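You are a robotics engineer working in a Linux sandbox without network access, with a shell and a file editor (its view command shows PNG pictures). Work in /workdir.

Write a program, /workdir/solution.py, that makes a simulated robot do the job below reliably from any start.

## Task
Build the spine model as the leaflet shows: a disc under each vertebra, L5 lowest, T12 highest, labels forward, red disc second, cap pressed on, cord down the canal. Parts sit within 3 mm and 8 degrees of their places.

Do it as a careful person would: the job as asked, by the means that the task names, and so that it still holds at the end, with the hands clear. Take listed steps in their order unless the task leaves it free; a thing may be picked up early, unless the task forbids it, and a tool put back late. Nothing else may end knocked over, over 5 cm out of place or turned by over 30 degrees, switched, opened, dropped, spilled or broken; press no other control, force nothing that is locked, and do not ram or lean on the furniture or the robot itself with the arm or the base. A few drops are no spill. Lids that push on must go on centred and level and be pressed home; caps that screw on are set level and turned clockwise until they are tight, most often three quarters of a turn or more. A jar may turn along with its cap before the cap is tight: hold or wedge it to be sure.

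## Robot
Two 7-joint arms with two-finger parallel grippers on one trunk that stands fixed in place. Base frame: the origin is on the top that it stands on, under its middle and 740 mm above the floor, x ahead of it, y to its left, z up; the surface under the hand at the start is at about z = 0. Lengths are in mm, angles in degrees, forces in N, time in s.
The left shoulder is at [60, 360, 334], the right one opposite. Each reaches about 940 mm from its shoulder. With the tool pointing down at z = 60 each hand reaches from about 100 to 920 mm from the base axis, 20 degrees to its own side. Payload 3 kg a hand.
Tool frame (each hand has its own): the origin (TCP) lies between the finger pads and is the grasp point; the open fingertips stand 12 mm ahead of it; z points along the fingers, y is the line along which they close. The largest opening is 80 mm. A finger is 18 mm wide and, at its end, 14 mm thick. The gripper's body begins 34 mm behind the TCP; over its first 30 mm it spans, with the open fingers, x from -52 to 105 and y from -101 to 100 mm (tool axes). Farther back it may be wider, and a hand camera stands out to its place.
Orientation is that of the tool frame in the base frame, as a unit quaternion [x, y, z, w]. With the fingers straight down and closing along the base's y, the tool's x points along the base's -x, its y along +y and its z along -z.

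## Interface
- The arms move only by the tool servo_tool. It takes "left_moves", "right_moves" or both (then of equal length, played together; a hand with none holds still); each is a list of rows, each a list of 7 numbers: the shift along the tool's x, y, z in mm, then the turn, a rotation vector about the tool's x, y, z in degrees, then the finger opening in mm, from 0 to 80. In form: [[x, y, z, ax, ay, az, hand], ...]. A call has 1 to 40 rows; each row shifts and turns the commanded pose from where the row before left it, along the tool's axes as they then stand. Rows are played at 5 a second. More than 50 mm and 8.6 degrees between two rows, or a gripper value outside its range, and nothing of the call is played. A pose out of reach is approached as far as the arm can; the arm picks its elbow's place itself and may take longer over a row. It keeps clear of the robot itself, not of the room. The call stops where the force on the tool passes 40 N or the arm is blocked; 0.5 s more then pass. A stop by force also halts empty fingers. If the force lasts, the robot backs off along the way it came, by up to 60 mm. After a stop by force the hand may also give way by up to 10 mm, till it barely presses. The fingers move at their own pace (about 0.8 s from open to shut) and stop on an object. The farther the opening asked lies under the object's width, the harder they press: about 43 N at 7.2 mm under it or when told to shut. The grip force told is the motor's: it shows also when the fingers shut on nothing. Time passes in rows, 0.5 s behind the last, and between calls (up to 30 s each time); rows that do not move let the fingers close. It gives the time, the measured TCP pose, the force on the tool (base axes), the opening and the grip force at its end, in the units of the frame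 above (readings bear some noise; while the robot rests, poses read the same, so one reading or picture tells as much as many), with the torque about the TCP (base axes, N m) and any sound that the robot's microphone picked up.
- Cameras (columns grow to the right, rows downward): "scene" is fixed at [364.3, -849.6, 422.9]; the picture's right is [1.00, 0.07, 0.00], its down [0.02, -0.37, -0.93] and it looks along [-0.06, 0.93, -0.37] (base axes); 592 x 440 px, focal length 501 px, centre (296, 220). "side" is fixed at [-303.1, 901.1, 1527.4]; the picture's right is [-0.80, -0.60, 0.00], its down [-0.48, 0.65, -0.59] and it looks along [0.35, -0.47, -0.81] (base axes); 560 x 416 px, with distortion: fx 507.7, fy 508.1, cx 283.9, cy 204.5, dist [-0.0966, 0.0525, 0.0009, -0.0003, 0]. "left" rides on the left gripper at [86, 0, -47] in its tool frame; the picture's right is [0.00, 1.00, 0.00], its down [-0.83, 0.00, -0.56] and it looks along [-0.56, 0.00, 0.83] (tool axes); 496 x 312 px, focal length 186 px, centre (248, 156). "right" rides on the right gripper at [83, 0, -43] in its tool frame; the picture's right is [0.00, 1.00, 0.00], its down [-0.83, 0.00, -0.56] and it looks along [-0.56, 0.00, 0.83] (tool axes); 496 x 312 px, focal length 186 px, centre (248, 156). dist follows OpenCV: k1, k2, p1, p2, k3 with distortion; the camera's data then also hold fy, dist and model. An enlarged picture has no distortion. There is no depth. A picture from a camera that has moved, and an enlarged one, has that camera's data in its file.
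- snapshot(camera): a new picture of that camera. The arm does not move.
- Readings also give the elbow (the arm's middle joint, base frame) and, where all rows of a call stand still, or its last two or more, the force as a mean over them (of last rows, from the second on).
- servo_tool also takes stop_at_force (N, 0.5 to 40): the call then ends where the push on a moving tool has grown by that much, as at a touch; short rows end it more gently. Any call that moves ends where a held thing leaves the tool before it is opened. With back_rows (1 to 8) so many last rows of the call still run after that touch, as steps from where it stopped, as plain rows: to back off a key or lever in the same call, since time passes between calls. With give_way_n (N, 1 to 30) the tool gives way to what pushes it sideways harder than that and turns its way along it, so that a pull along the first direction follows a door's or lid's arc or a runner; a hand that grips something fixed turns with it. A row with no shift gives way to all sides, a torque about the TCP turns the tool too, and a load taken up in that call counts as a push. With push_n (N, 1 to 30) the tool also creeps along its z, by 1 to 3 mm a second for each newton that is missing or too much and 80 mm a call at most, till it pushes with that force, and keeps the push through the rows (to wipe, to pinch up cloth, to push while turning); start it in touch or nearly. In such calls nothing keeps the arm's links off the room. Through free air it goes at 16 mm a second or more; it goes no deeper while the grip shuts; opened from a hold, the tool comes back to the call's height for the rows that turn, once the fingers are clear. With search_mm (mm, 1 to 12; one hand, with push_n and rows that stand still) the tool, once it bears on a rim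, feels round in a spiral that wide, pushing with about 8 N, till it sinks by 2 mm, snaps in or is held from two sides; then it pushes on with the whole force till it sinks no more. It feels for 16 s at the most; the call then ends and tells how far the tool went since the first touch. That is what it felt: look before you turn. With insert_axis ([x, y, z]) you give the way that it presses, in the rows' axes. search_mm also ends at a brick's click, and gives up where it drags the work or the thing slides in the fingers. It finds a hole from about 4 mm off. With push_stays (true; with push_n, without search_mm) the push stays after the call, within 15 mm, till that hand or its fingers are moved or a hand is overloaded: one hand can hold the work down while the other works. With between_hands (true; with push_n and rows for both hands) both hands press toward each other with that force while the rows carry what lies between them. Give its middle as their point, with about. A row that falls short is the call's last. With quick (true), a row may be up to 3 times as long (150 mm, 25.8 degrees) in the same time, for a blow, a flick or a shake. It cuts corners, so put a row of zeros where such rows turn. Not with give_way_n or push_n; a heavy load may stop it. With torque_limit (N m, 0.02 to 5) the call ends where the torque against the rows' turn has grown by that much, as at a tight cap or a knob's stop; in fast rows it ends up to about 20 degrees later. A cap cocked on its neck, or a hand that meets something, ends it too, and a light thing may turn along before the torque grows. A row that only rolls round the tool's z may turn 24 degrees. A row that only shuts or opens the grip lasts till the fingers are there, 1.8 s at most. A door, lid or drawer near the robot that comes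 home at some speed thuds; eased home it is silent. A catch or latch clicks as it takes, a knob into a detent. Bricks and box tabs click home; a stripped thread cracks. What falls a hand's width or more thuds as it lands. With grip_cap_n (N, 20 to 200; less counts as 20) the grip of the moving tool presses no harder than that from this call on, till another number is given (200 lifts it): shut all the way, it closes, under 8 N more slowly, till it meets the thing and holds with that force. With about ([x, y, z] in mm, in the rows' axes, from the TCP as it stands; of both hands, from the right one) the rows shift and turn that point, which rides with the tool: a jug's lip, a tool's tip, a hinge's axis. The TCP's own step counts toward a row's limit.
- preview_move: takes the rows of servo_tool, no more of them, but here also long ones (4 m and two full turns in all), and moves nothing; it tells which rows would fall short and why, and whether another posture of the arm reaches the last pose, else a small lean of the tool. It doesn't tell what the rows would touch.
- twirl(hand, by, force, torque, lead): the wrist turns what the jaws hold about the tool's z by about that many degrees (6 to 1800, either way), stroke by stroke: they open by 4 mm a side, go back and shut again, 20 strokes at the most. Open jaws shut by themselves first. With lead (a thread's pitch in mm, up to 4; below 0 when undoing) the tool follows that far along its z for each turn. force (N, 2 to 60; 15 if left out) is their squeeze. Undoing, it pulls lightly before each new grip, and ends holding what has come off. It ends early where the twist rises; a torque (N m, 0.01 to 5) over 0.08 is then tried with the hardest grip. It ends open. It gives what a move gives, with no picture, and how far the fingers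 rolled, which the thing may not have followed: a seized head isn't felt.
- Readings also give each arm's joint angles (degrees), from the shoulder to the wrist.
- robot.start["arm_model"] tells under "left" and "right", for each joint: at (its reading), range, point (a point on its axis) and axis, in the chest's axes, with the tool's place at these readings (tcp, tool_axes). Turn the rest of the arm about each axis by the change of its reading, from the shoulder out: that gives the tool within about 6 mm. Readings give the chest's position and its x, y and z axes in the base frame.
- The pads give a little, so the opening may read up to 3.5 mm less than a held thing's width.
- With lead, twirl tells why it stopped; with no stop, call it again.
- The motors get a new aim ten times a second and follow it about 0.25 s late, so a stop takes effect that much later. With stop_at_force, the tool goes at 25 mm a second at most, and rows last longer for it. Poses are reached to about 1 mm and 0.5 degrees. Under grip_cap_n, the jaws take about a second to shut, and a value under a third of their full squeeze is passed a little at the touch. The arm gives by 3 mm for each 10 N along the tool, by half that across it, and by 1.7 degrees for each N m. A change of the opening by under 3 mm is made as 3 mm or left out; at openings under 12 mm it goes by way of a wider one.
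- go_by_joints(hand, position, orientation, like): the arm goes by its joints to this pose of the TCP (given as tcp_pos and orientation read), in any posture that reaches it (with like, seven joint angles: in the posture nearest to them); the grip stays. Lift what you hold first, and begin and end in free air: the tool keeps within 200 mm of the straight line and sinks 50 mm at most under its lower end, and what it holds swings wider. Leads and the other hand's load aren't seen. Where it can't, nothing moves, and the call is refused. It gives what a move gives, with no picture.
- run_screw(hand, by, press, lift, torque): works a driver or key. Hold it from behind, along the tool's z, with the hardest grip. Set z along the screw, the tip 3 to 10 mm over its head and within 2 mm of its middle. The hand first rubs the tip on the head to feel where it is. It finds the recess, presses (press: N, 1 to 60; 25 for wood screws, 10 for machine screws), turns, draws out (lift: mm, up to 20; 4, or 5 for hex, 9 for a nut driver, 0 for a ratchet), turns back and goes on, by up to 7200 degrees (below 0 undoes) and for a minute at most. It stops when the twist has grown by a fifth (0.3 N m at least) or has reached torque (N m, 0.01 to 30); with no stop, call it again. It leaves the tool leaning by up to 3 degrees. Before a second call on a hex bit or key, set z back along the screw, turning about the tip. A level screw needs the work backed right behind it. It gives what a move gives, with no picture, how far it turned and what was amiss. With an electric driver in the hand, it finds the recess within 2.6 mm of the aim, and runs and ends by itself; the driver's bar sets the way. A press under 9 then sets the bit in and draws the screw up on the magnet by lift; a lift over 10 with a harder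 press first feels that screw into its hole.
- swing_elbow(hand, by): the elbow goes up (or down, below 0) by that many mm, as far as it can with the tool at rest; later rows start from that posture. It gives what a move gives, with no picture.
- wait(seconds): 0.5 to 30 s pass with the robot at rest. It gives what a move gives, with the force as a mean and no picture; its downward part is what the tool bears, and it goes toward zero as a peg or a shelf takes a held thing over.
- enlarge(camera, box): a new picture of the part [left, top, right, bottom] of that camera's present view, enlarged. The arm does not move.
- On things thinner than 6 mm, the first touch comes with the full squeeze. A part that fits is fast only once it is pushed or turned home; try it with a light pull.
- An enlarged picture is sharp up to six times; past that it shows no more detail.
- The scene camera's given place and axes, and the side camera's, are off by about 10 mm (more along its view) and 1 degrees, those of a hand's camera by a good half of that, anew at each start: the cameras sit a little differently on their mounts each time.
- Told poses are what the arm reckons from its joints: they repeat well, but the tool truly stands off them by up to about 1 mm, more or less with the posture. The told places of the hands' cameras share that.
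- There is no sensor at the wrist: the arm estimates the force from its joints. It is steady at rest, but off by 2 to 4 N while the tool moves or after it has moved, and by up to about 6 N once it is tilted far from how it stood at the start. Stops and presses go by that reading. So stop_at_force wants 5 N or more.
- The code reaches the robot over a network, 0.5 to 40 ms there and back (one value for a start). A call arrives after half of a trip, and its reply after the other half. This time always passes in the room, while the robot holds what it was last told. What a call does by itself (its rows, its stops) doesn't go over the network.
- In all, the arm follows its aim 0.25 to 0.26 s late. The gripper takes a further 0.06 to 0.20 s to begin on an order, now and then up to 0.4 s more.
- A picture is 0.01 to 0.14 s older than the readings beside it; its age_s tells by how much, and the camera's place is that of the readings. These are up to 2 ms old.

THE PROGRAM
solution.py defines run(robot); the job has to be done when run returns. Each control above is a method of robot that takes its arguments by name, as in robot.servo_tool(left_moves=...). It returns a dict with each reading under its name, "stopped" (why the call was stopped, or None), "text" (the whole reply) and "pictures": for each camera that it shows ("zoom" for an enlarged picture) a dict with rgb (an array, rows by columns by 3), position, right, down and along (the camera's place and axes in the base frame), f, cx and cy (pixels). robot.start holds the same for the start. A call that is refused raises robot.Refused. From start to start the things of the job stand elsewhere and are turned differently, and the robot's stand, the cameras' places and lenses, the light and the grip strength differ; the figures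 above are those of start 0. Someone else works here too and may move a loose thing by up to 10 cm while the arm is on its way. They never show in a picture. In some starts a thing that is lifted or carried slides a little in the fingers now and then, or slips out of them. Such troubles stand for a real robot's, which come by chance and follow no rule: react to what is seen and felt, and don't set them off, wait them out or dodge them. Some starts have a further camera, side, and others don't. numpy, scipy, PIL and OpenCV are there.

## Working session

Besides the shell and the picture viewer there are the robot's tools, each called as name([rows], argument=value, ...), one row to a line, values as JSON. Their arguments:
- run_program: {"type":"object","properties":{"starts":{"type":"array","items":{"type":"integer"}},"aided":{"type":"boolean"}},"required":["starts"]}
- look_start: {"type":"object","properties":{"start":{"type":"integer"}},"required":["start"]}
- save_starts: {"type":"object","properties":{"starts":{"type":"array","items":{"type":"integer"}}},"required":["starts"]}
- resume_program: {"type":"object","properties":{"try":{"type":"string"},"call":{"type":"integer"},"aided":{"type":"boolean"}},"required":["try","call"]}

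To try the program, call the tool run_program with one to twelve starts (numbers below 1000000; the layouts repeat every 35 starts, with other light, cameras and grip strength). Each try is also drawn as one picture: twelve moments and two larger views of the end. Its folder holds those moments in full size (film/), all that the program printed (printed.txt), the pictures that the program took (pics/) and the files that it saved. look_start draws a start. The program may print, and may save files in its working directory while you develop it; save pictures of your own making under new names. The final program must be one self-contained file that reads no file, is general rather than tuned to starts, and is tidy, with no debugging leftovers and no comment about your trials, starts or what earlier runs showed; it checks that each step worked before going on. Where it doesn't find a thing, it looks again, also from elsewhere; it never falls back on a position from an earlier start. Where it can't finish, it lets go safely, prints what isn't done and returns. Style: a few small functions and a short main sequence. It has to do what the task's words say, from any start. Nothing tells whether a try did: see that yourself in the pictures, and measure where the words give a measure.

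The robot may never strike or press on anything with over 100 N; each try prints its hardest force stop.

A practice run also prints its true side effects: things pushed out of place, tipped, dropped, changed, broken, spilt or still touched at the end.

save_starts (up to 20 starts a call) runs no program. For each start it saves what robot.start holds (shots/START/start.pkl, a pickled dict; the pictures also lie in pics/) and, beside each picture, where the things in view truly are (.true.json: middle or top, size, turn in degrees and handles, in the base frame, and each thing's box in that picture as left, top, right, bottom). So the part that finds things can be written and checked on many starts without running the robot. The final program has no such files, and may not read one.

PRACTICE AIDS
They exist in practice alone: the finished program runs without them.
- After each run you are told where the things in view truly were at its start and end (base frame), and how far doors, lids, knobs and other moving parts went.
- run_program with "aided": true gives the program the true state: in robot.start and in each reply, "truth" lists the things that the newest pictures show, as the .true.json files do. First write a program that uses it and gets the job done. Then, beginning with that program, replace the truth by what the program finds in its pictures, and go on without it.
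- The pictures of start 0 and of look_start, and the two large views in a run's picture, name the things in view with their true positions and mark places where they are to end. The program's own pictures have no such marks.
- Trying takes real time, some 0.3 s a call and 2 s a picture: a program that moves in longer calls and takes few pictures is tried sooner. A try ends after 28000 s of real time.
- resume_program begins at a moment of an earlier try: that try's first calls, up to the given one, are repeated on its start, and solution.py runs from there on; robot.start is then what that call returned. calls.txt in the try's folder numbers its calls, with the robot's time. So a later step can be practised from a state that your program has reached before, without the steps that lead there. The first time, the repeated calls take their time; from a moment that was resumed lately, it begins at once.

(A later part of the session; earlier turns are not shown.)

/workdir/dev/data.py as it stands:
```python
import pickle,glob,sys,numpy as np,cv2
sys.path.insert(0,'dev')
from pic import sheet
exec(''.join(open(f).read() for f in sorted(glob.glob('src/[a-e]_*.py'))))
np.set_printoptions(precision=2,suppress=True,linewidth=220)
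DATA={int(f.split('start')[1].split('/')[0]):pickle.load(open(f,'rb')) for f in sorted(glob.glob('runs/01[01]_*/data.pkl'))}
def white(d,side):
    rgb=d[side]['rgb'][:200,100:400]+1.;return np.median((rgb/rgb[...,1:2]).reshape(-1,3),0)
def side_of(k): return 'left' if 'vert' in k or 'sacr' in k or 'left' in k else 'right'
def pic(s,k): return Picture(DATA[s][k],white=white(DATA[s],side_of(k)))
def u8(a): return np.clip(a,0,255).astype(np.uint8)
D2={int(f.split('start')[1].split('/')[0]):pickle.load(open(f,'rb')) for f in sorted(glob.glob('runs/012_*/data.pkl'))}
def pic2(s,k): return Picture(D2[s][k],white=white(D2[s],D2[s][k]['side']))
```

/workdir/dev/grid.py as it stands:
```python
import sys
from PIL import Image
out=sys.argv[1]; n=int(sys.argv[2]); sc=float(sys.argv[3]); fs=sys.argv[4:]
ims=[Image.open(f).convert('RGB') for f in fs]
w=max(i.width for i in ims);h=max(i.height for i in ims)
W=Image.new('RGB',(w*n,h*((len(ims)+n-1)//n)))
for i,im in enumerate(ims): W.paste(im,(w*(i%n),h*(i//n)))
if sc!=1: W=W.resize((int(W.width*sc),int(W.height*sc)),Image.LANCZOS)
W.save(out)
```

```bash
cd /workdir && cat src/f_job.py src/g_mount.py dev/hook.py dev/build.sh dev/ed.py dev/sum.sh dev/lg.sh
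```

```text
# ---------------------------------------------------------------- finding and taking

HOVER = 45
# Where the tool stands, from a part, to calibrate its camera: offset, heading and tilt.
VIEWS = [((0, -120, 280), 0, TILT), ((0, 0, 110), 55, TILT), ((0, 0, 110), 55, 55), ((20, 0, 100), 0, 10),
         ((0, 0, 100), -55, 8), ((0, 0, 110), -55, 55), ((-20, 0, 110), 0, 52), ((0, 0, 60), 0, TILT),
         ((60, -50, 60), 0, TILT), ((60, 50, 60), 0, TILT), ((0, 120, 280), 0, TILT), ((50, -90, 280), 0, TILT)]


def set_white(arm):
    """Takes the camera's colour cast from the grey table under it."""
    arm.white = 1
    rgb = Plan(arm.picture(), pose(arm.camera(arm.T)[:3, 3] * (1, 1, 0) - (80, 0, 0)), 180, 4).rgb.reshape(-1, 3)
    arm.white = np.median(rgb / rgb[:, 1:2], 0)


def park(arm):
    """Brings the arm home, in a posture that leaves the other arm room at the rod."""
    arm.begin([arm.home()])
    if arm.room.stand is not None:
        q, least = arm.postures([arm.home()])
        q = np.vstack([arm.q, q[least > min(2 * EASY, least.max() - 1)]])
        rod = apply(arm.room.stand, [(0, 0, 250), (0, 0, 550)])
        room = np.minimum((to_segment(arm.chain.balls(q), *rod) - arm.chain.radii).min(1), 190)
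        best = np.argmax(room - 0.05 * norm(q - arm.q))
        if room[best] > room[0] + 8:
            arm.swing(q[best])
            note('park', arm.side, room[0], room[best], arm.q)  #D


def find_stand(arm):
    room = arm.room
    for x, y in itertools.product((310, 250, 380), (0, 110, -90)):
        view = tool((x, room.middle + y, FLY_Z + 20), 0, TILT)
        if arm.spare([view]) > 0 and arm.move(view):
            below = arm.camera(view)[:3, 3] * (1, 1, 0)
            stand = spot_stand(arm.picture(below, 200), below, 220)
            if stand is not None and arm.spare([arm.eye_over(view, stand[:3, 3])]) > 0:
                arm.move(arm.eye_over(view, stand[:3, 3]))
                stand = spot_stand(arm.picture(stand[:3, 3], 110), stand[:3, 3], 60)
            if stand is not None:
                room.stand = stand
                note('stand', stand[:2, 3], bearing(stand[:, 0]))  #D
                return park(arm)
    raise Trouble('the stand is not to be seen')


def find(arm, part):
    """The pose of such a part, looked for tile by tile from high up, first where it was last seen."""
    home = arm.home()
    tray = np.array([300, home[1, 3] - 110 * arm.sign, 15])
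    near = arm.room.seen.get(part.name, tray)
    for shift, reach in (((0, 0, 0), 1), ((-30, -200 * arm.sign, 0), 2), ((60, 100 * arm.sign, 0), 2)):
        view = shifted(home, shift)
        arm.begin([view])
        tiles = grid(np.arange(-reach, reach + 1) * 130, np.arange(-reach, reach + 1) * 190, 0).reshape(-1, 3) + tray
        for tile in [near, *sorted(tiles, key=lambda tile: norm(tile - near))]:
            found = [T for T in see(part, arm.picture(tile, 115), tile, 160) if norm((T - arm.room.stand)[:2, 3]) > 30]
            if found:
                return min(found, key=lambda T: norm(T[:3, 3] - near) // 25)
    raise Trouble(f'{part.name} is not to be seen')


def calibrate(arm, part):
    """Finds how the camera truly sits on the hand from views of one part; tells whether the views agree."""
    arm.camera_fix = np.eye(4)
    T, views = find(arm, part), []
    points = part.face(None)[::6, 0]

    def misses(x):
        for picture, _ in views:
            picture.pose = picture.told @ pose(x[:3], x[3:6])
        moved = apply(T @ pose(x[6:9], x[9:]), points)
        return np.concatenate([x / (8, 8, 8, 0.6, 0.6, 0.6, 20, 20, 5, 2, 2, 5)] + [
            np.ravel(picture.pixels(moved) - seen) * picture.pose[2, 3] / picture.f / 0.5 for picture, seen in views])

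    x = np.zeros(12)
    for offset, heading, tilt in VIEWS:
        now = T @ pose(x[6:9], x[9:])
        view = tool(now[:3, 3] + offset, heading, tilt)
        if arm.spare([view, arm.home()]) > 5 and arm.move(view):
            picture = arm.picture(now[:3, 3], 42)
            for hole in holes(picture, now[:3, 3], 30, now[2, 3]):
                seen, share = fit([picture], shifted(now, (hole - now)[:3, 3]), part.face, (3, 3, 8, 1, 1, 3))
                if share > part.share:
                    views.append((picture, picture.pixels(apply(seen, points))))
                    x = least_squares(misses, x).x
                    arm.camera_fix = pose(x[:3], x[3:6])
    note('calibrated', arm.side, len(views), x[:6], (T @ pose(x[6:9], x[9:]))[:3, 3], x[9:], misses(x)[12:].std() * 0.5)  #D
    park(arm)
    return len(views) >= 7 and misses(x)[12:].std() < 0.8


def table_route(arm, part, T, grasp):
    """By way of a look down at the part to the grasp."""
    goal = T @ grasp.pose
    hover = shifted(goal, HOVER * UP)
    in_view = min(1, 0.5 + (180 - lean(goal)) / 50)
    return [shifted(hover, in_view * (arm.eye_over(hover, apply(T, part.eye)) - hover)[:3, 3]), hover, goal]


def rod_route(arm, part, turn, held):
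    """By way of a look straight down at the rod to the part's entry and its release."""
    stand = arm.room.stand
    entry = part.entry(stand, turn) @ inv(held)
    above = shifted(entry, part.headroom * UP)
    look = above if isinstance(part, Cord) else arm.eye_over(part.out_of_sight(above, held), stand[:3, 3])
    return [shifted(look, 30 * UP), look, above, entry, shifted(entry, -part.travel() * UP)]


def best_turn(arm, part, held):
    """The way round in which the arm most easily mounts the part as it is held, and that ease."""
    eases = {}
    for turn in sorted(part.turns, key=lambda turn: norm(turn_of(inv(arm.T) @ rod_route(arm, part, turn, held)[0]))):
        eases[turn] = arm.ease(rod_route(arm, part, turn, held), at_rod=True)
        if eases[turn] >= EASY:
            break
    return max(eases.items(), key=lambda item: item[1])


def clutter(picture, T, grasp):
    """The share of the place of the worse placed open finger that is taken by something else."""
    goal = T @ grasp.pose
    tips = goal @ pose((-5, 0, 12))
    plan = Plan(picture, flat((*tips[:2, 3], max(tips[2, 3], 12)), bearing(goal[:, 1])), 50, 0.5)
    x, y, _ = np.abs(apply(inv(flat(tips[:3, 3], bearing(goal[:, 1]))), plan.points)).transpose(2, 0, 1)
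    finger = (y < 11) & (np.abs(x - grasp.width / 2 - 12) < 8)
    taken = plan.busy() if tips[2, 3] < 13 else plan.tinted()
    return max(half.sum() for half in np.array_split(taken & finger, 2, 1)) / finger.sum() * 2


def grasp_cost(picture, T, grasp):
    lowest = apply(T @ grasp.pose, grid((-9, 9), (-grasp.width / 2 - 12, grasp.width / 2 + 12), 12))[..., 2].min()
    return grasp.cost + 20 * max(0, clutter(picture, T, grasp) - 0.1) + 3 * (lowest < TRAY_FLOOR + 1) + 10 * max(0, 1 - lowest)


def choose_grasp(arm, part, T, picture, failed, chosen):
    """The best grasp of the part where it lies, and whether the part can be mounted in it."""
    costs = [grasp_cost(picture, T, grasp) + 9 * failed.count(k) - 1.5 * (k == chosen) for k, grasp in enumerate(part.grasps)]
    best = (-np.inf, None, False)
    for k in np.argsort(costs, kind='stable'):
        grasp = part.grasps[k]
        if EASY - costs[k] - 7 * (not grasp.mounts) <= best[0]:
            continue
        ease = min(EASY, arm.ease(table_route(arm, part, T, grasp)))
        if ease > 0:
            rod_ease = best_turn(arm, part, inv(grasp.pose))[1] if grasp.mounts else -1
            best = max(best, (ease - costs[k] - 7, k, False))
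            if rod_ease > 0:
                best = max(best, (ease - costs[k] - max(0, EASY - rod_ease) / 2, k, True))
    if best[1] is None:
        raise Trouble(f'{part.name} is out of reach')
    note('grasp', part.name, T[:3, 3], bearing(T[:, 0]), best, costs[best[1]], describe(part.grasps[best[1]].pose))  #D
    return best[1:]


def look_closely(arm, part, T):
    """The part that lies near the pose, and the picture that shows it."""
    middle = apply(T, part.middle)
    picture = arm.picture(middle, part.span)
    found = [seen for seen in see(part, picture, middle, 40) if norm(apply(seen, part.middle) - middle) < 20]
    if not found:
        raise Trouble(f'{part.name} is no longer where it was')
    return part.settled(part.turned_like(found[0], T)), picture


def pick(arm, part, T, grasp, picture):
    """Takes the part from the pose at which the camera looks down on it; gives its pose in the tool's frame."""
    arm.opening = grasp.width + part.clearance
    arm.move(shifted(T @ grasp.pose, HOVER * UP), step=12)
    T, share = fit([picture, arm.picture(apply(T, part.core), part.radius)], T, part.face, part.play, (3.5, 1.5, 0.8))
    note('pick', T[:3, 3], turn_of(flat((0, 0, 0), -bearing(T[:, 0])) @ T)[:2], bearing(T[:, 0]), share, true_miss(part, T))  #D
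    T = part.settled(T)
    goal = T @ grasp.pose
    if share < 0.8 * part.share or not arm.move(shifted(goal, 22 * UP), goal, step=3, touch=9):
        raise Trouble(f'the fingers did not get down to {part.name}')
    if norm((goal - arm.T)[:3, 3]) > 3:
        raise Trouble(f'the arm fell short of {part.name}')
    held = inv(arm.T) @ T
    arm.grip(0)
    note('grip', arm.width, grasp.width, (arm.T - goal)[:3, 3], 'margin', arm.margin(arm.q[None], False))  #D
    if abs(arm.width - grasp.width + 1.5) > 4.5:
        arm.grip(grasp.width + 8)
        raise Trouble(f'the grip on {part.name} is wrong')
    arm.hold(part, held)
    arm.rise(HOVER + 10, step=15)


def free_places(arm, radius):
    """Places on the table or the tray with nothing on them, the nearest to the arm's home first."""
    room, picture = arm.room, arm.picture()
    plan = Plan(picture, pose((380, room.middle + 200 * arm.sign, 2)), 400, 2.5)
    clear = ndimage.distance_transform_edt(~plan.busy()) * plan.mm
    places, clear = plan.points[::12, ::12].reshape(-1, 3), clear[::12, ::12].ravel()
    good = (clear > radius) & (np.abs(places[:, 0] - 410) < 140) & (np.abs(places[:, 1] - room.middle) < 450)
    return sorted(places[good], key=lambda place: norm(place - (380, room.middle + 280 * arm.sign, 0)))


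def set_down(arm, part, grasp, places):
    """Lays the held part on a free place, turned so that it can be taken from there for mounting."""
    mounting = max((g for g in part.grasps if g.mounts and g.cost < 1.5),
                   key=lambda g: min(EASY, best_turn(arm, part, inv(g.pose))[1]) - 2 * g.cost)
    yaw = bearing((arm.T @ arm.load)[:, 0])
    for place, turn in itertools.product(places[:60:2], (0, 30, -30, 60, -60, 90, -90, 120, -120, 150, -150, 180)):
        T = flat(place + part.lying * UP, yaw + turn) @ pose(-np.array(part.middle))
        route = table_route(arm, part, T, grasp._replace(pose=inv(arm.load)))
        if arm.ease(table_route(arm, part, T, mounting)) > EASY and arm.ease(route) > EASY / 2:
            break
    else:
        raise Trouble(f'there is no free place to turn {part.name} on')
    note('set down', place, yaw + turn, len(places))  #D
    arm.begin(route)
    arm.move(route[1], shifted(route[2], 10 * UP))
    arm.rise(-14, step=1.5, touch=7)
    arm.grip(grasp.width + 10)
    arm.room.seen[part.name] = place
    arm.move(route[1])


def take(arm, part, failed):
    """Ends with the part held so that it can be mounted. Grasps that go wrong are added to failed."""
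    for _ in range(4):
        arm.opening = 80
        T, chosen = part.settled(find(arm, part)), None
        picture = arm.picture(apply(T, part.middle), part.span)
        places = free_places(arm, part.span - 6)
        for _ in range(4):
            arm.room.seen[part.name] = apply(T, part.middle)
            k, mounts = choose_grasp(arm, part, T, picture, failed, chosen)
            if k == chosen:
                break
            chosen, grasp = k, part.grasps[k]
            route = table_route(arm, part, T, grasp)
            arm.begin(route)
            T, picture = look_closely(arm, part, T)
        failed.append(chosen)
        pick(arm, part, T, grasp, picture)
        failed.clear()
        if mounts:
            return
        set_down(arm, part, grasp, places)
    raise Trouble(f'{part.name} could not be taken the right way round')


# ---------------------------------------------------------------- mounting

def locate_rod(arm):
    """Measures the stand anew, and then the rod's top with the camera straight over it."""
    room = arm.room
    for radius in (150, 100, 100, 100):
        stand = spot_stand(arm.picture(room.stand[:3, 3], radius), room.stand[:3, 3], radius)
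        if stand is None:
            raise Trouble('the stand is no longer where it was')
        room.stand = stand
        if norm((arm.camera(arm.T) - stand)[:2, 3]) > 2.5:
            arm.move(arm.eye_over(arm.T, stand[:3, 3]))
        elif radius == 100:
            break
    top = stand @ pose(ROD_TOP * UP)
    picture = arm.picture(top[:3, 3], 5)
    top, share = max((fit([picture], top @ pose(shift), lambda eye: ROD, (2, 2, 2, 0.001, 0.001, 0.3), (1.6, 1, 0.7))
                      for shift in grid((0, -2, 2), (0, -2, 2), 0).reshape(-1, 3)), key=lambda result: result[1])
    note('rod', top[:2, 3], bearing(top[:, 0]), (inv(stand) @ top)[:3, 3], turn_of(inv(stand) @ top)[2], share)  #D
    if share > 0.5:
        room.stand = flat(top[:3, 3] * (1, 1, 0), bearing(top[:, 0]))


def measure_load(arm, part):
    """Measures how the part lies in the fingers."""
    T = arm.T @ arm.load
    picture = arm.picture(apply(T, part.core), part.radius)
    seen, share = fit([picture], T, part.outline, part.slide, (3, 1.5, 0.7))
    note('load', (inv(T) @ seen)[:3, 3], turn_of(inv(T) @ seen), share, arm.width, true_miss(part, seen))  #D
    arm.hold(part, inv(arm.T) @ seen)


def line_up(arm, goal):
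    """Comes down to the goal in steps that take out the arm's sideways error."""
    arm.move(shifted(goal, 6 * UP))
    for height in (3, 0, 0, 0):
        miss = (shifted(goal, height * UP) - arm.T)[:3, 3]
        if norm(miss[:2]) > 0.3 or abs(miss[2]) > 1:
            arm.move(shifted(arm.T, miss * (0.6, 0.6, 1)))


def enter(arm, entry):
    """Lowers the held part through its entry, feeling round if it lands on the rim; tells whether it went in."""
    line_up(arm, shifted(entry, 5 * UP))
    note('lined up', (arm.T - entry)[:3, 3], turn_of(arm.T @ inv(entry)))  #D
    arm.rise(-15, step=1.5, touch=7)
    if (entry - arm.T)[2, 3] < 6:
        note('landed', (arm.T - entry)[:3, 3], arm.force)  #D
        arm.rows([[0] * 6] * 2, push_n=5, search_mm=3, insert_axis=(-arm.T[2, :3]).tolist())
    note('entered', (arm.T - entry)[:3, 3], arm.force, arm.width)  #D
    return (entry - arm.T)[2, 3] > 6


def press(arm):
    """Presses the held cap till it snaps."""
    along = arm.T[:3, 2]
    way = -UP - along * along[2]       # the arm gives twice as much along the tool as across it
    start = arm.T
    for _ in range(16):
        snapped = 'snap' in arm.heard or 'click' in arm.heard
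        if arm.force[2] < 34:
            arm.move(shifted(arm.T, 1.3 * way / norm(way)))
        note('press', (arm.T - start)[:3, 3], arm.force)  #D
        if snapped:
            break
    arm.move(shifted(arm.T, -0.13 * arm.force[2] * way))
    return snapped


def put(arm, part):
    """Brings the held part over its entry, feels it in, leads it down and lets it go."""
    turn = best_turn(arm, part, arm.load)[0]
    arm.begin(rod_route(arm, part, turn, arm.load), at_rod=True)
    if not isinstance(part, Cord):
        arm.move(rod_route(arm, part, turn, arm.load)[1])
        locate_rod(arm)
    arm.move(rod_route(arm, part, turn, arm.load)[2])
    measure_load(arm, part)
    *_, entry, lowest = rod_route(arm, part, turn, arm.load)
    if not enter(arm, entry):
        raise Trouble(f'{part.name} did not go in')
    arm.rise(min(0, (lowest - arm.T)[2, 3]), step=4, touch=9)
    note('led', (arm.T - lowest)[:3, 3], arm.force, arm.width, 'margin', arm.margin(arm.q[None], True))  #D
    if isinstance(part, Cap) and not press(arm):
        raise Trouble('the cap did not snap on')
    arm.grip(max(40, arm.width + 12))


def withdraw(arm):
    """Lifts the hand straight off the table or the rod."""
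    z = arm.T[2, 3]
    arm.rise(HOVER if z < 150 else max(FLY_Z - z, 0 if arm.load is None else 110), step=20)


def in_place(arm, part):
    """Looks down on the spine, from further sides if need be, to see whether the part sits in its place."""
    stand = arm.room.stand
    high = arm.home() if isinstance(part, Cord) else arm.T
    views = [arm.eye_over(high, apply(stand, (side * x, y, 0))) for x, y in ((55, 20), (35, 60), (45, -15)) for side in (-1, 1)]
    for view in sorted(views, key=lambda view: -np.clip(arm.spare([view]), 0, EASY))[:4]:
        arm.begin([view])
        if part.sits(arm.picture(apply(stand, (0, 20, part.top)), 60), stand):
            return True
    return False


def mount(arm, part):
    """Takes the part and puts it in its place, beginning anew after each mishap."""
    failed = []
    for _ in range(6):
        try:
            if arm.load is None:
                take(arm, part, failed)
            put(arm, part)
        except Trouble as trouble:
            say(f'Trying again: {trouble}.')
            note('TROUBLE', trouble)  #D
        withdraw(arm)
        done = arm.load is None and norm((arm.T - arm.room.stand)[:2, 3]) < 60 and in_place(arm, part)
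        park(arm)
        if done:
            return
        note('AGAIN')  #D
        find_stand(arm.other)
    raise Trouble(f'{part.name} could not be mounted')


# ---------------------------------------------------------------- the job

def parts_in_order():
    parts, top = [], SACRUM_TOP
    for name, colour in LEVELS.items():
        disc = Disc('the red disc', 'red') if name == 'L4' else Disc('a blue disc', 'sky')
        for part in (disc, Vertebra(name, colour)):
            part.top = top = top + part.height
            parts.append(part)
    return parts + [Cap(), Cord()]


def prepare(left, right, parts):
    """Brings the arms home, finds what stands in their way and calibrates their cameras."""
    room = left.room
    for arm in (right, left):
        arm.move(shifted(arm.T, (-20, 0, FLY_Z - arm.T[2, 3])), arm.home())
        set_white(arm)
    find_stand(left)
    room.middle = room.stand[1, 3]
    for arm in (right, left):
        park(arm)
        set_white(arm)
    room.leaflet = spot_leaflet(left.picture(), room.middle)
    note('leaflet', room.leaflet[:2, 3], bearing(room.leaflet[:, 0]))  #D
    for arm, samples in ((right, (2, 0, 2)), (left, (1, 5, 9))):
        if not any(calibrate(arm, parts[k]) for k in samples):
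            raise Trouble(f'the {arm.side} camera could not be calibrated')


def run(robot):
    room = Room()
    left, right = Arm(robot, 'left', room), Arm(robot, 'right', room)
    left.other, right.other = right, left
    parts = parts_in_order()
    try:
        prepare(left, right, parts)
        while parts:
            note('==', parts[0].name)  #D
            mount(left if parts[0].side == 'left' else right, parts[0])
            parts.pop(0)
        print('The spine model is built.')
        note('DONE')  #D
    except Trouble as trouble:
        note('FAILED', trouble)  #D
        print(f'Stopped: {trouble}. Not mounted:', ', '.join(part.name for part in parts))
# ---- dev hook
import time as _time, traceback as _tb
np.set_printoptions(precision=2, suppress=True, linewidth=200)
_log = open('log.txt', 'w'); _state = dict(n=0, t=0, truth=None)
def note(*a):
    print(f"[{_state['n']} {_state['t']:.0f}s]", *[round(float(v), 2) if isinstance(v, (float, np.floating)) else
          tuple(round(float(u), 1) for u in v) if isinstance(v, tuple) else v for v in a], file=_log, flush=True)
def describe(G):
    return f'y{G[1, 3]:.0f} h{bearing(-G[:, 0]):.0f} t{180 - lean(G):.0f}'
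def true_miss(part, T):
    if not _state['truth']: return ''
    key = {'the cap': 'cap', 'the cord': 'cord'}.get(part.name) or (part.colour + '-tip' if isinstance(part, Vertebra) else 'disc')
    mid = (0, 93, 0) if key == 'cord' else (0, 26.5, -8.5) if 'tip' in key else (0, 0, -part.height / 2)
    things = _state['truth']; things = things['things'] if isinstance(things, dict) else things
    c = [t for t in things if key in t['name']]
    if not c: return 'true?'
    t = min(c, key=lambda t: norm(t['centre'] - apply(T, mid)))
    return f"TRUE{(apply(inv(T), t['centre']) - mid).round(1)} yaw{(t['yaw'] - bearing(T[:, 0]) + 90) % 180 - 90:.0f} tilt{t['tilt']}"
class _Robot:
    def __init__(s, r): s.r = r; s.start = r.start; s.Refused = r.Refused
    def __getattr__(s, name):
        def call(**k):
            try: out = getattr(s.r, name)(**k)
            except s.Refused as e:
                _state['n'] += 1; note('REFUSED', name, str(e)[:150]); raise
            _state['n'] += 1; _state['t'] = out.get('t', _state['t']); _state['truth'] = out.get('truth', _state['truth'])
            extra = [l for l in out['text'].split('\n') if 'heard' in l or 'search' in l.lower() or 'touch' in l.lower()]
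            if out.get('stopped') or extra: note('  !', name, out.get('stopped'), *[e[:260] for e in extra])
            return out
        return call
_run = run
def run(robot):
    t0 = _time.process_time()
    try: _run(_Robot(robot))
    except Exception: _tb.print_exc(); note(_tb.format_exc())
    note('cpu', _time.process_time() - t0)
def say(*a): pass
_rec = open('rec.pkl', 'wb'); _picture = Arm.picture
def _pic(s, around=None, radius=0):
    import pickle, sys
    p = _picture(s, around, radius); f = sys._getframe(1); part = f.f_locals.get('part')
    pickle.dump(dict(n=_state['n'], side=s.side, white=s.white, fix=s.camera_fix, around=around, tool=s.T, load=s.load, q=s.q, oq=s.other.q,
                     by=f.f_code.co_name, part=part and part.name, top=getattr(part, 'top', 0), T=f.f_locals.get('T'), room=vars(s.room), truth=_state['truth']), _rec); _rec.flush()
    return p
Arm.picture = _pic
cd /workdir && cat src/[a-z]_*.py ${1:-/dev/null} dev/hook.py > solution.py && python3 -m py_compile solution.py && wc -l solution.py
def sub(f,a,b):
    f=f if '/' in f else __import__('glob').glob(f'src/{f}_*.py')[0]
    s=open(f).read();assert s.count(a)==1,(f,a,s.count(a));open(f,'w').write(s.replace(a,b))
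def span(f,a,b,new):
    f=f if '/' in f else __import__('glob').glob(f'src/{f}_*.py')[0]
    s=open(f).read();assert s.count(a)==1,(f,a,s.count(a));i=s.index(a);j=s.index(b,i) if b else len(s);open(f,'w').write(s[:i]+new+s[j:])
for d in runs/$1_*; do echo "## $d"; awk '/== /{p=$0; sub(/.*== /,"",p)} /TROUBLE|FAILED|DONE|Error|short|joints off|REFUSED|blocked|left the|passed/{print substr($0,1,130) " <" p ">"}' $d/log.txt | head -${2:-14}; done
# lg run from to
awk -v a=$2 -v b=$3 '{n=substr($1,2)+0} n>=a && n<=b' runs/$1/log.txt | grep -v 'None heard: thud' | sed 's/  */ /g; s/\[ /[/g' | cut -c1-${4:-160}
```

```bash
cd /workdir && cat dev/pp.py dev/lib.py; sh dev/lg.sh 020_start10 340 400; echo; sh dev/lg.sh 020_start13 200 400 | tail -22; echo; sh dev/lg.sh 020_start32 450 540
```

```text
"""pp.py cols scale run:call ... : the last picture up to that call"""
import sys,glob,os
sys.path.insert(0,'dev')
def picfile(run,call):
    n=[int(l.split()[0]) for l in open(f'runs/{run}/calls.txt') if 'enlarge' in l or 'snapshot' in l]
    fs=sorted([f for f in glob.glob(f'runs/{run}/pics/*.png') if '/000_' not in f],key=lambda f:int(os.path.basename(f).split('_')[0]))
    assert len(n)==len(fs),(len(n),len(fs))
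    return fs[max(k for k,c in enumerate(n) if c<=call)]
if __name__=='__main__':
    fs=[]
    for a in sys.argv[3:]:
        r,cs=a.split(':');r=r.replace('_','_start');fs+=[picfile(r,int(c)) for c in cs.split(',')]
    os.system('rm -f pics/a.png; python3 dev/grid.py pics/a.png '+' '.join(sys.argv[1:3]+fs))
import sys,json,glob,re; sys.path.insert(0,'dev')
from pic import sheet
def note(*a): print(*a)
exec(''.join(open(f).read() for f in sorted(glob.glob('src/[a-z]_*.py'))))
from PIL import Image
np.set_printoptions(precision=2,suppress=True,linewidth=200)
def P(f,fix=np.eye(4),white=1):
    d=json.load(open(f[:-4]+'.json'));d['rgb']=np.array(Image.open(f).convert('RGB'))
    return Picture(d,fix,white)
def u8(a): return np.clip(a,0,255).astype(np.uint8)
def fixes(run):
    out={}
    for l in open(f'runs/{run}/log.txt'):
        m=re.search(r'calibrated (\w+) \d+ \[([^\]]*)\]',l)
        if m: v=np.array(m[2].split(),float);out[m[1]]=pose(v[:3],v[3:])
    return out
[345 416s] == L3
[350 418s] grasp L3 [318.64 237.87 28.02] -91.22 (8.0, 22.0, 1.0) 1.0 y0 h-90 t17
[350 418s] way 29 9.1 27.53 86.24
[358 432s] swung left 8.48 9.1 8 [11. -2. 8. 170. -133. 7. -30.]
[360 433s] TROUBLE L3 is no longer where it was
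[361 434s] way 7 7.2 -2.4 82.76
[369 444s] swung left 27.82 27.82 124 [-36. -18. 22. 124. -2. 105. -16.]
[370 445s] AGAIN
[374 451s] stand [207.82 29.71] 121.02
[381 456s] grasp L3 [318.28 237.77 28.02] -91.74 (8.0, 22.0, 1.0) 1.0 y0 h-90 t17
[381 456s] way 29 9.17 28.13 90.04
[389 470s] swung left 8.93 9.17 24 [6. -2. 13. 170. -135. 7. -28.]
[391 471s] TROUBLE L3 is no longer where it was
[392 472s] way 7 7.47 -2.7 78.21
[400 483s] swung left 27.82 27.82 120 [-29. -17. 16. 124. -4. 105. -15.]

[201 222s] joints off [74. 29. -54. 149. -153. -30. 117.] [81. 34. -63. 151. -141. -32. 103.] [-1.2] [267.31 294.56 71.92]
[201 222s] swung left -1.51 1.98 1 [81. 34. -63. 151. -141. -32. 103.]
[203 223s] TROUBLE L4 is no longer where it was
[204 224s] short [5.79 1.08 -20.6 ] [0.1 0.46 0.17] [82. 27. -62. 150. -155. -33. 119.] [266.5 294.8 95.6]
[204 224s] FAILED the left arm did not get where it was sent
[204 224s] cpu 15.41

[453 514s] == L1
[458 515s] grasp L1 [331.61 484.37 27.84] -105.97 (12.0, 0.0, 1.0) 0.0 y0 h90 t34
[461 519s] grasp L1 [332.08 484.24 27.92] -105.69 (13.5, 0.0, 1.0) -1.5 y0 h90 t34
[463 522s] pick [332.07 484.24 27.91] [-1.5 -0.47] -105.55 0.8 TRUE[-1. 0.3 1.3] yaw-0 tilt0
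[465 526s] ! servo_tool stopped in row 1 (left hand): the force on the tool passed its limit at 40 N (the readings are from after the stop); the commanded pose 
[465 526s] grip 40.7 41.64 [-1.07 0.66 1.12] margin [37.92]
[472 534s] rod [299.65 56.31] 110.66 [-0.34 -0.07 323.32] 0.0 0.98
[474 535s] load [-2.09 1.02 -1.36] [-0.47 -0.05 6.41] 0.3 38.9 TRUE[13.2 4.3 -4. ] yaw-26 tilt1
[479 539s] lined up [0.39 -0.07 5.23] [-0.2 -0.17 -0.2 ]
[480 540s] ! servo_tool stopped in row 3 (left hand): the force on the tool changed by as much as was asked; the commanded pose now lies on the row's line, as f
[480 540s] landed [0.09 -0.17 4.93] [-0.7 -1.8 -0.5]
[481 557s] ! servo_tool None the left tool went since the first touch: [-0.3, -2.4, -0.2]
[481 557s] entered [-0.21 -2.67 4.33] [1.7 -0.5 4.6] 38.5
[481 557s] TROUBLE L1 did not go in
[484 564s] AGAIN
[488 568s] stand [301.29 58.09] 110.65
[496 578s] rod [299.81 56.31] 110.64 [-0.42 -0.24 323.41] 0.01 0.96
[498 579s] load [-0.05 1.18 -0.76] [0.29 0.13 0.56] 0.28 38.2 TRUE[14.2 2.4 -5.5] yaw-29 tilt2
[502 582s] lined up [-0.07 -0.12 4.86] [0.06 -0.11 -0.32]
[503 584s] ! servo_tool stopped in row 5 (left hand): the force on the tool changed by as much as was asked; the commanded pose now lies on the row's line, as f
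[503 584s] landed [-0.77 -0.12 4.06] [0.9 -2.5 -1.4]
[504 600s] ! servo_tool None the left tool went since the first touch: [-2.2, 0.0, -0.1]
[504 600s] entered [-3.07 -0.22 3.96] [-0.3 -0.1 2.1] 38.2
[504 600s] TROUBLE L1 did not go in
[507 608s] AGAIN
[511 613s] stand [301.21 58.35] 110.62
[520 625s] rod [299.71 56.16] 110.67 [-0.29 -0.24 323.4 ] -0.0 0.98
[522 626s] load [0.42 0.99 -1.35] [0.91 -0.89 -2.22] 0.33 38.2 TRUE[13.1 1.6 -4.2] yaw-27 tilt4
[527 630s] lined up [0.32 -0.27 4.77] [0.11 -0.05 -0.22]
[528 631s] ! servo_tool stopped in row 5 (left hand): the force on the tool changed by as much as was asked; the commanded pose now lies on the row's line, as f
[528 631s] landed [-0.08 -0.37 2.77] [-1. -0.9 0.2]
[529 646s] ! servo_tool stopped in row 2 (left hand): the held thing left the tool; the commanded pose is now the measured one the left tool went since the firs
[529 646s] TROUBLE L1 slipped out of the fingers
[533 649s] seat [0.18 -0.38 -7.89] 0.29 False
[536 651s] seat [0. -0.51 -9.05] 0.31 False
[539 653s] seat [0.24 0.25 1.85] 0.22 False
```

```bash
cd /workdir && rm -f pics/a.png; python3 dev/pp.py 2 1 020_10:360,391
```

```text
(no output)
```

View /workdir/pics/a.png

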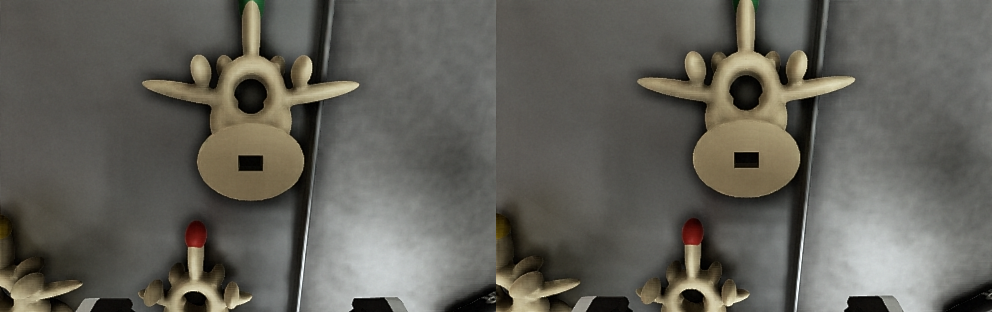

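```bash
cd /workdir && rm -f pics/a.png; python3 dev/pp.py 3 0.9 020_32:461,463,469,474,498,522; sed -n 463,468p runs/020_start32/calls.txt | cut -c1-300; ls runs/020_start32 runs/020_start32/film
```

```text
463 521.5 s enlarge
464 525.3 s servo_tool
465 526.2 s servo_tool
466 527.5 s servo_tool
467 532.4 s servo_tool
468 533.1 s servo_tool
runs/020_start32:
calls.txt
film
film.png
log.txt
pics
printed.txt
rec.pkl
solution.py

runs/020_start32/film:
00_0s.png
01_25s.png
02_59s.png
03_85s.png
04_126s.png
05_158s.png
06_224s.png
07_285s.png
08_395s.png
09_492s.png
10_680s.png
11_728s.png
```

View /workdir/pics/a.png

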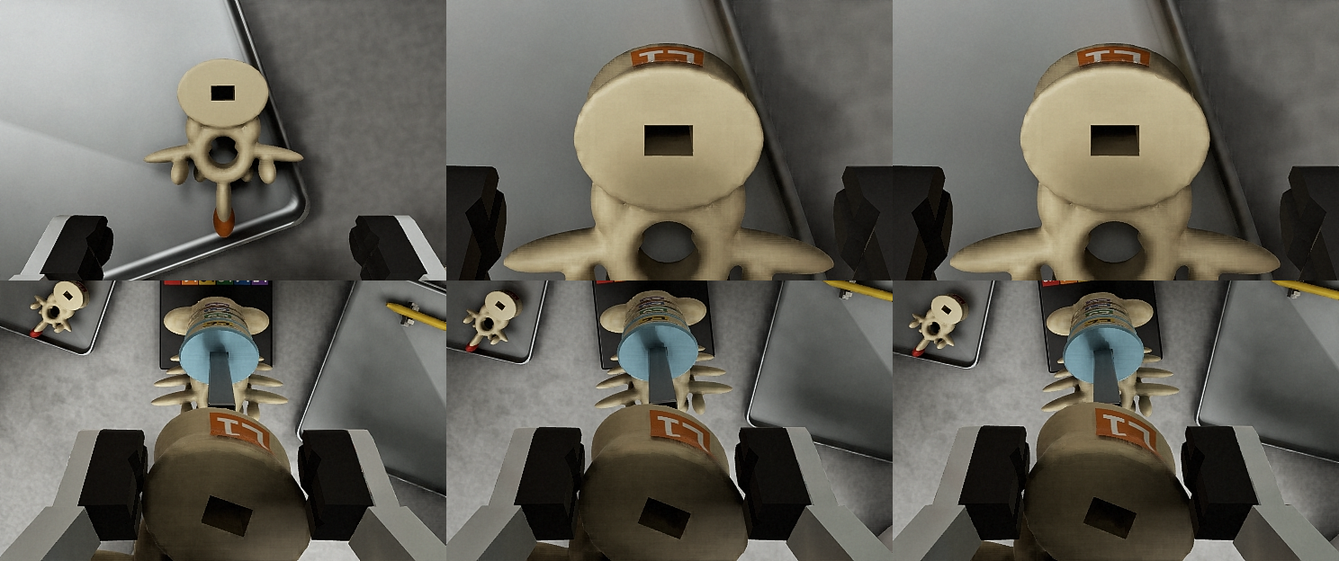

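```bash
cd /workdir && cat > dev/loads.py <<'E'
import re,glob,sys,numpy as np
np.set_printoptions(precision=2,suppress=True,linewidth=200)
rows={}
for pat in sys.argv[1:]:
  for f in sorted(glob.glob(f'runs/{pat}_*/log.txt')):
    p=None
    for l in open(f):
        if '== ' in l: p=l.split('== ')[1].strip()
        m=re.search(r'\[(\d+) .*load \[([^\]]*)\] \[([^\]]*)\] (\S+) (\S+) ?(.*)',l)
        if m:
            k='disc' if 'disc' in p else 'vert' if p[0] in 'LT' else p
            v=np.array((m[2]+' '+m[3]+' '+m[4]).split(),float)
            rows.setdefault(k,[]).append(v)
            if np.abs(v[:3]).max()>1.8 or np.abs(v[3:6]).max()>4 or v[6]<0.5: print(f[5:-8],m[1],p,v,m[5],m[6])
for k,v in rows.items():
    v=np.array(v);print(k,len(v),'med',np.median(v,0),'std',v.std(0),'min share',np.sort(v[:,6])[:6])
E
python3 dev/loads.py 018 019 020; grep -h "left the tool" runs/0{18,19,20}_*/log.txt | wc -l; grep -c "landed" runs/0{18,19,20}_*/log.txt
```

```text
018_start1 89 a blue disc [-0.47 -0.87  1.87  0.51  0.69 -1.27  0.81] 31.6 TRUE[ 0.2  0.2 -1. ] yaw1 tilt0
018_start2 462 a blue disc [-0.1   1.04 -2.08  0.57 -0.55 -0.7   0.79] 44.3 TRUE[-0.2 -1.5 -2. ] yaw-0 tilt1
018_start6 811 the cord [ 0.05  0.   -0.   -0.   -0.    0.39  0.47] 8.6 TRUE[ 0.5 -0.2 -5.4] yaw75 tilt1
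019_start1 131 L5 [ 0.14  0.92 -0.52 -4.24  0.39  0.34  0.69] 51.1 TRUE[-0.1 -0.9  0.5] yaw-1 tilt3
019_start1 391 a blue disc [-1.05  0.02 -2.28 -0.24  0.61 -0.1   0.89] 31.6 TRUE[ 0.9 -0.7 -1.3] yaw0 tilt2
019_start1 511 a blue disc [ 2.02  0.56 -1.75 -0.22 -2.29  0.74  0.97] 31.6 TRUE[-0.4 -0.  -0.3] yaw-1 tilt2
019_start3 437 a blue disc [-0.71  0.49 -2.   -0.05 -0.24 -1.09  0.85] 44.4 TRUE[-0.3 -1.2 -1.2] yaw-0 tilt2
019_start3 530 a blue disc [-0.27 -1.07 -0.82  0.29 -0.18 -0.51  0.38] 31.4 TRUE[ 1.6 -0.3 -3.3] yaw0 tilt1
019_start3 620 the cap [-0.9   0.29  0.   -0.01  0.07  0.    0.38] 25.2 TRUE[ 1.6  0.7 -0.7] yaw24 tilt4
020_start10 91 a blue disc [-1.06 -0.09 -2.24 -0.13  2.07  0.83  0.78] 31.1 TRUE[ 1.1  0.2 -2.2] yaw-0 tilt1
020_start11 118 a blue disc [-1.06 -0.48 -1.91 -0.76  1.05  0.66  0.77] 31.2 TRUE[ 0.9 -0.3 -1.3] yaw0 tilt1
020_start11 339 a blue disc [ 0.25  0.39 -0.38 -0.59 -0.77 -0.47  0.26] 44.2 TRUE[-0.6  0.  -6.5] yaw0 tilt2
020_start11 627 L1 [ 0.44  1.46 -1.37 -6.81 -0.77  1.18  0.64] 41.2 TRUE[-0.1 -0.6  1.4] yaw-1 tilt5
020_start11 668 a blue disc [-0.36  0.82 -2.43  0.82  0.29 -1.22  0.86] 44.2 TRUE[-0.8 -0.8 -1. ] yaw-0 tilt1
020_start13 95 a blue disc [ 0.65  0.45 -2.5  -0.49  0.17 -0.54  0.94] 44.2 TRUE[-0.4 -0.7 -0.5] yaw-0 tilt1
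020_start31 723 the cap [ 0.1  -0.16 -0.22 -0.04 -0.15  0.    0.49] 26.0 TRUE[-0.3 -0.1  1.3] yaw88 tilt0
020_start32 223 L4 [ 0.48  2.02 -1.01 -3.12 -1.2  -3.06  0.52] 48.2 TRUE[-1.3 -2.3  1. ] yaw3 tilt4
020_start32 474 L1 [-2.09  1.02 -1.36 -0.47 -0.05  6.41  0.3 ] 38.9 TRUE[13.2  4.3 -4. ] yaw-26 tilt1
020_start32 498 L1 [-0.05  1.18 -0.76  0.29  0.13  0.56  0.28] 38.2 TRUE[14.2  2.4 -5.5] yaw-29 tilt2
020_start32 522 L1 [ 0.42  0.99 -1.35  0.91 -0.89 -2.22  0.33] 38.2 TRUE[13.1  1.6 -4.2] yaw-27 tilt4
020_start7 574 the cap [ 0.11 -0.26 -0.06  0.12 -0.06 -0.    0.46] 25.6 TRUE[ 0.6 -0.2  0.9] yaw27 tilt0
020_start8 187 the red disc [ 0.85 -0.53 -2.45 -0.96 -1.42 -0.28  0.65] 31.2 TRUE[-0.7  0.2 -1. ] yaw1 tilt2
020_start8 358 a blue disc [ 0.76 -0.   -3.67 -0.69  0.89 -0.75  0.81] 44.4 TRUE[ 0.1 -0.6 -1.8] yaw-1 tilt2
020_start8 782 the cord [-0.89 -0.   -0.   -0.    0.    0.19  0.38] 8.8 TRUE[ 0.6 -0.9 -1.3] yaw75 tilt1
disc 81 med [-0.02  0.01  0.4   0.16 -0.03  0.1   0.86] std [0.65 0.54 1.14 0.62 0.67 0.61 0.12] min share [0.26 0.38 0.54 0.65 0.67 0.68]
vert 75 med [ 0.07  0.55 -0.56 -0.71 -0.05  0.28  0.68] std [0.53 0.52 0.49 1.34 0.46 1.06 0.1 ] min share [0.28 0.3  0.33 0.52 0.52 0.52]
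the cap 9 med [ 0.57  0.29 -0.11 -0.02 -0.15  0.    0.65] std [0.65 0.73 0.2  0.12 0.12 0.   0.13] min share [0.38 0.46 0.49 0.56 0.65 0.69]
the cord 6 med [-0.3   0.    0.    0.    0.   -0.02  0.5 ] std [0.56 0.   0.   0.   0.   0.27 0.16] min share [0.38 0.47 0.5  0.5  0.6  0.89]
4
runs/018_start1/log.txt:0
runs/018_start2/log.txt:0
runs/018_start3/log.txt:0
runs/018_start4/log.txt:0
runs/018_start5/log.txt:0
runs/018_start6/log.txt:0
runs/019_start1/log.txt:1
runs/019_start13/log.txt:1
runs/019_start3/log.txt:2
runs/019_start31/log.txt:0
runs/019_start32/log.txt:0
runs/019_start5/log.txt:0
runs/020_start10/log.txt:1
runs/020_start11/log.txt:1
runs/020_start13/log.txt:0
runs/020_start31/log.txt:0
runs/020_start32/log.txt:4
runs/020_start7/log.txt:0
runs/020_start8/log.txt:0
runs/020_start9/log.txt:1
```

```bash
cd /workdir && rm -f pics/a.png; python3 dev/pp.py 3 0.9 020_11:339,627 019_3:530,620 020_8:358,782; sh dev/lg.sh 020_start11 325 360; cat dev/v6.py | head -30
```

```text
[325 334s] pick [236.51 -324.29 14.07] [0.07 0.88] 77.72 0.97 TRUE[0.2 0.6 -0.1] yaw0 tilt0
[327 340s] grip 44.5 46.0 [-0.33 0.05 -0.5 ] margin [28.5]
[328 341s] way 7 23.24 16.5 56.66
[332 347s] swung right 28.96 31.19 90 [119. 31. -95. 106. 51. 106. 36.]
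[337 349s] rod [337.59 48.34] 71.39 [0.09 0.65 322.33] 0.01 1.0
[339 350s] load [0.25 0.39 -0.38] [-0.59 -0.77 -0.47] 0.26 44.2 TRUE[-0.6 0. -6.5] yaw0 tilt2
[343 353s] lined up [0.26 0.05 5.05] [0.13 0.09 0.12]
[344 355s] ! servo_tool stopped in row 6 (right hand): the held thing left the tool; the commanded pose is now the measured one
[344 355s] TROUBLE a blue disc slipped out of the fingers
[350 361s] == L3
[355 363s] grasp L3 [330.38 249.82 27.97] -86.09 (12.0, 0.0, 1.0) 0.0 y0 h90 t34
[358 368s] grasp L3 [330.17 249.66 28. ] -86.35 (13.5, 0.0, 1.0) -1.5 y0 h90 t34
[360 369s] pick [330.27 249.62 28.31] [-2.16 -0.04] -86.11 0.79 TRUE[0.4 -0.4 1.2] yaw0 tilt0
exec(open('dev/data.py').read())
import time
FIX=pickle.load(open('dev/fix.pkl','rb'))
parts={'spinal disc':Disc('d','sky'),'bulging disc':Disc('r','red'),'end cap':Cap(),'spinal cord rod':Cord(),**{c+'-tipped vertebra':Vertebra(n,c) for n,c in LEVELS.items()}}
def P_of(t):
    c=t['centre']
    if 'vert' in t['name']: return flat((c[0],c[1],c[2]+8),t['yaw'])@pose((0,-26.5,0))
    if 'cord' in t['name']: return flat(c,t['yaw'])@pose((0,-93,0))
    return flat(c,t['yaw'])
ims=[]
for s,d in DATA.items():
    o=[]
    for i,t in enumerate(d['truth']):
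        k=f"{t['name']}{i}"
        if k not in d: continue
        p=pic(s,k)
        for n,part in parts.items():
            if part.side!=side_of(k): continue
            F=see(part,p,t['centre'],130)
            for T in F:
                if min(norm((T-P_of(u))[:2,3]) for u in d['truth'] if u['name']==n)>22: o.append(f'FALSE {n} in {k} {T[:2,3]}')
            if n==t['name']:
                G=[T for T in F if norm((T-P_of(t))[:2,3])<22]
                if not G: o.append('MISS '+k)
                elif 'cap' in n: o.append(f'cap {[(T-P_of(t))[:2,3].round() for T in G]}')
                else:
                    m=180 if 'disc' in n else 360;e=(bearing(G[0][:,0])-t['yaw']+m/2)%m-m/2
                    if abs(e)>4: o.append(f'yaw {k} {e:.0f}')
    t=d['truth'][0];S=flat(np.array(t['centre'])*(1,1,0),t['yaw'])@pose((0,-10,0))
    for k in d:
```

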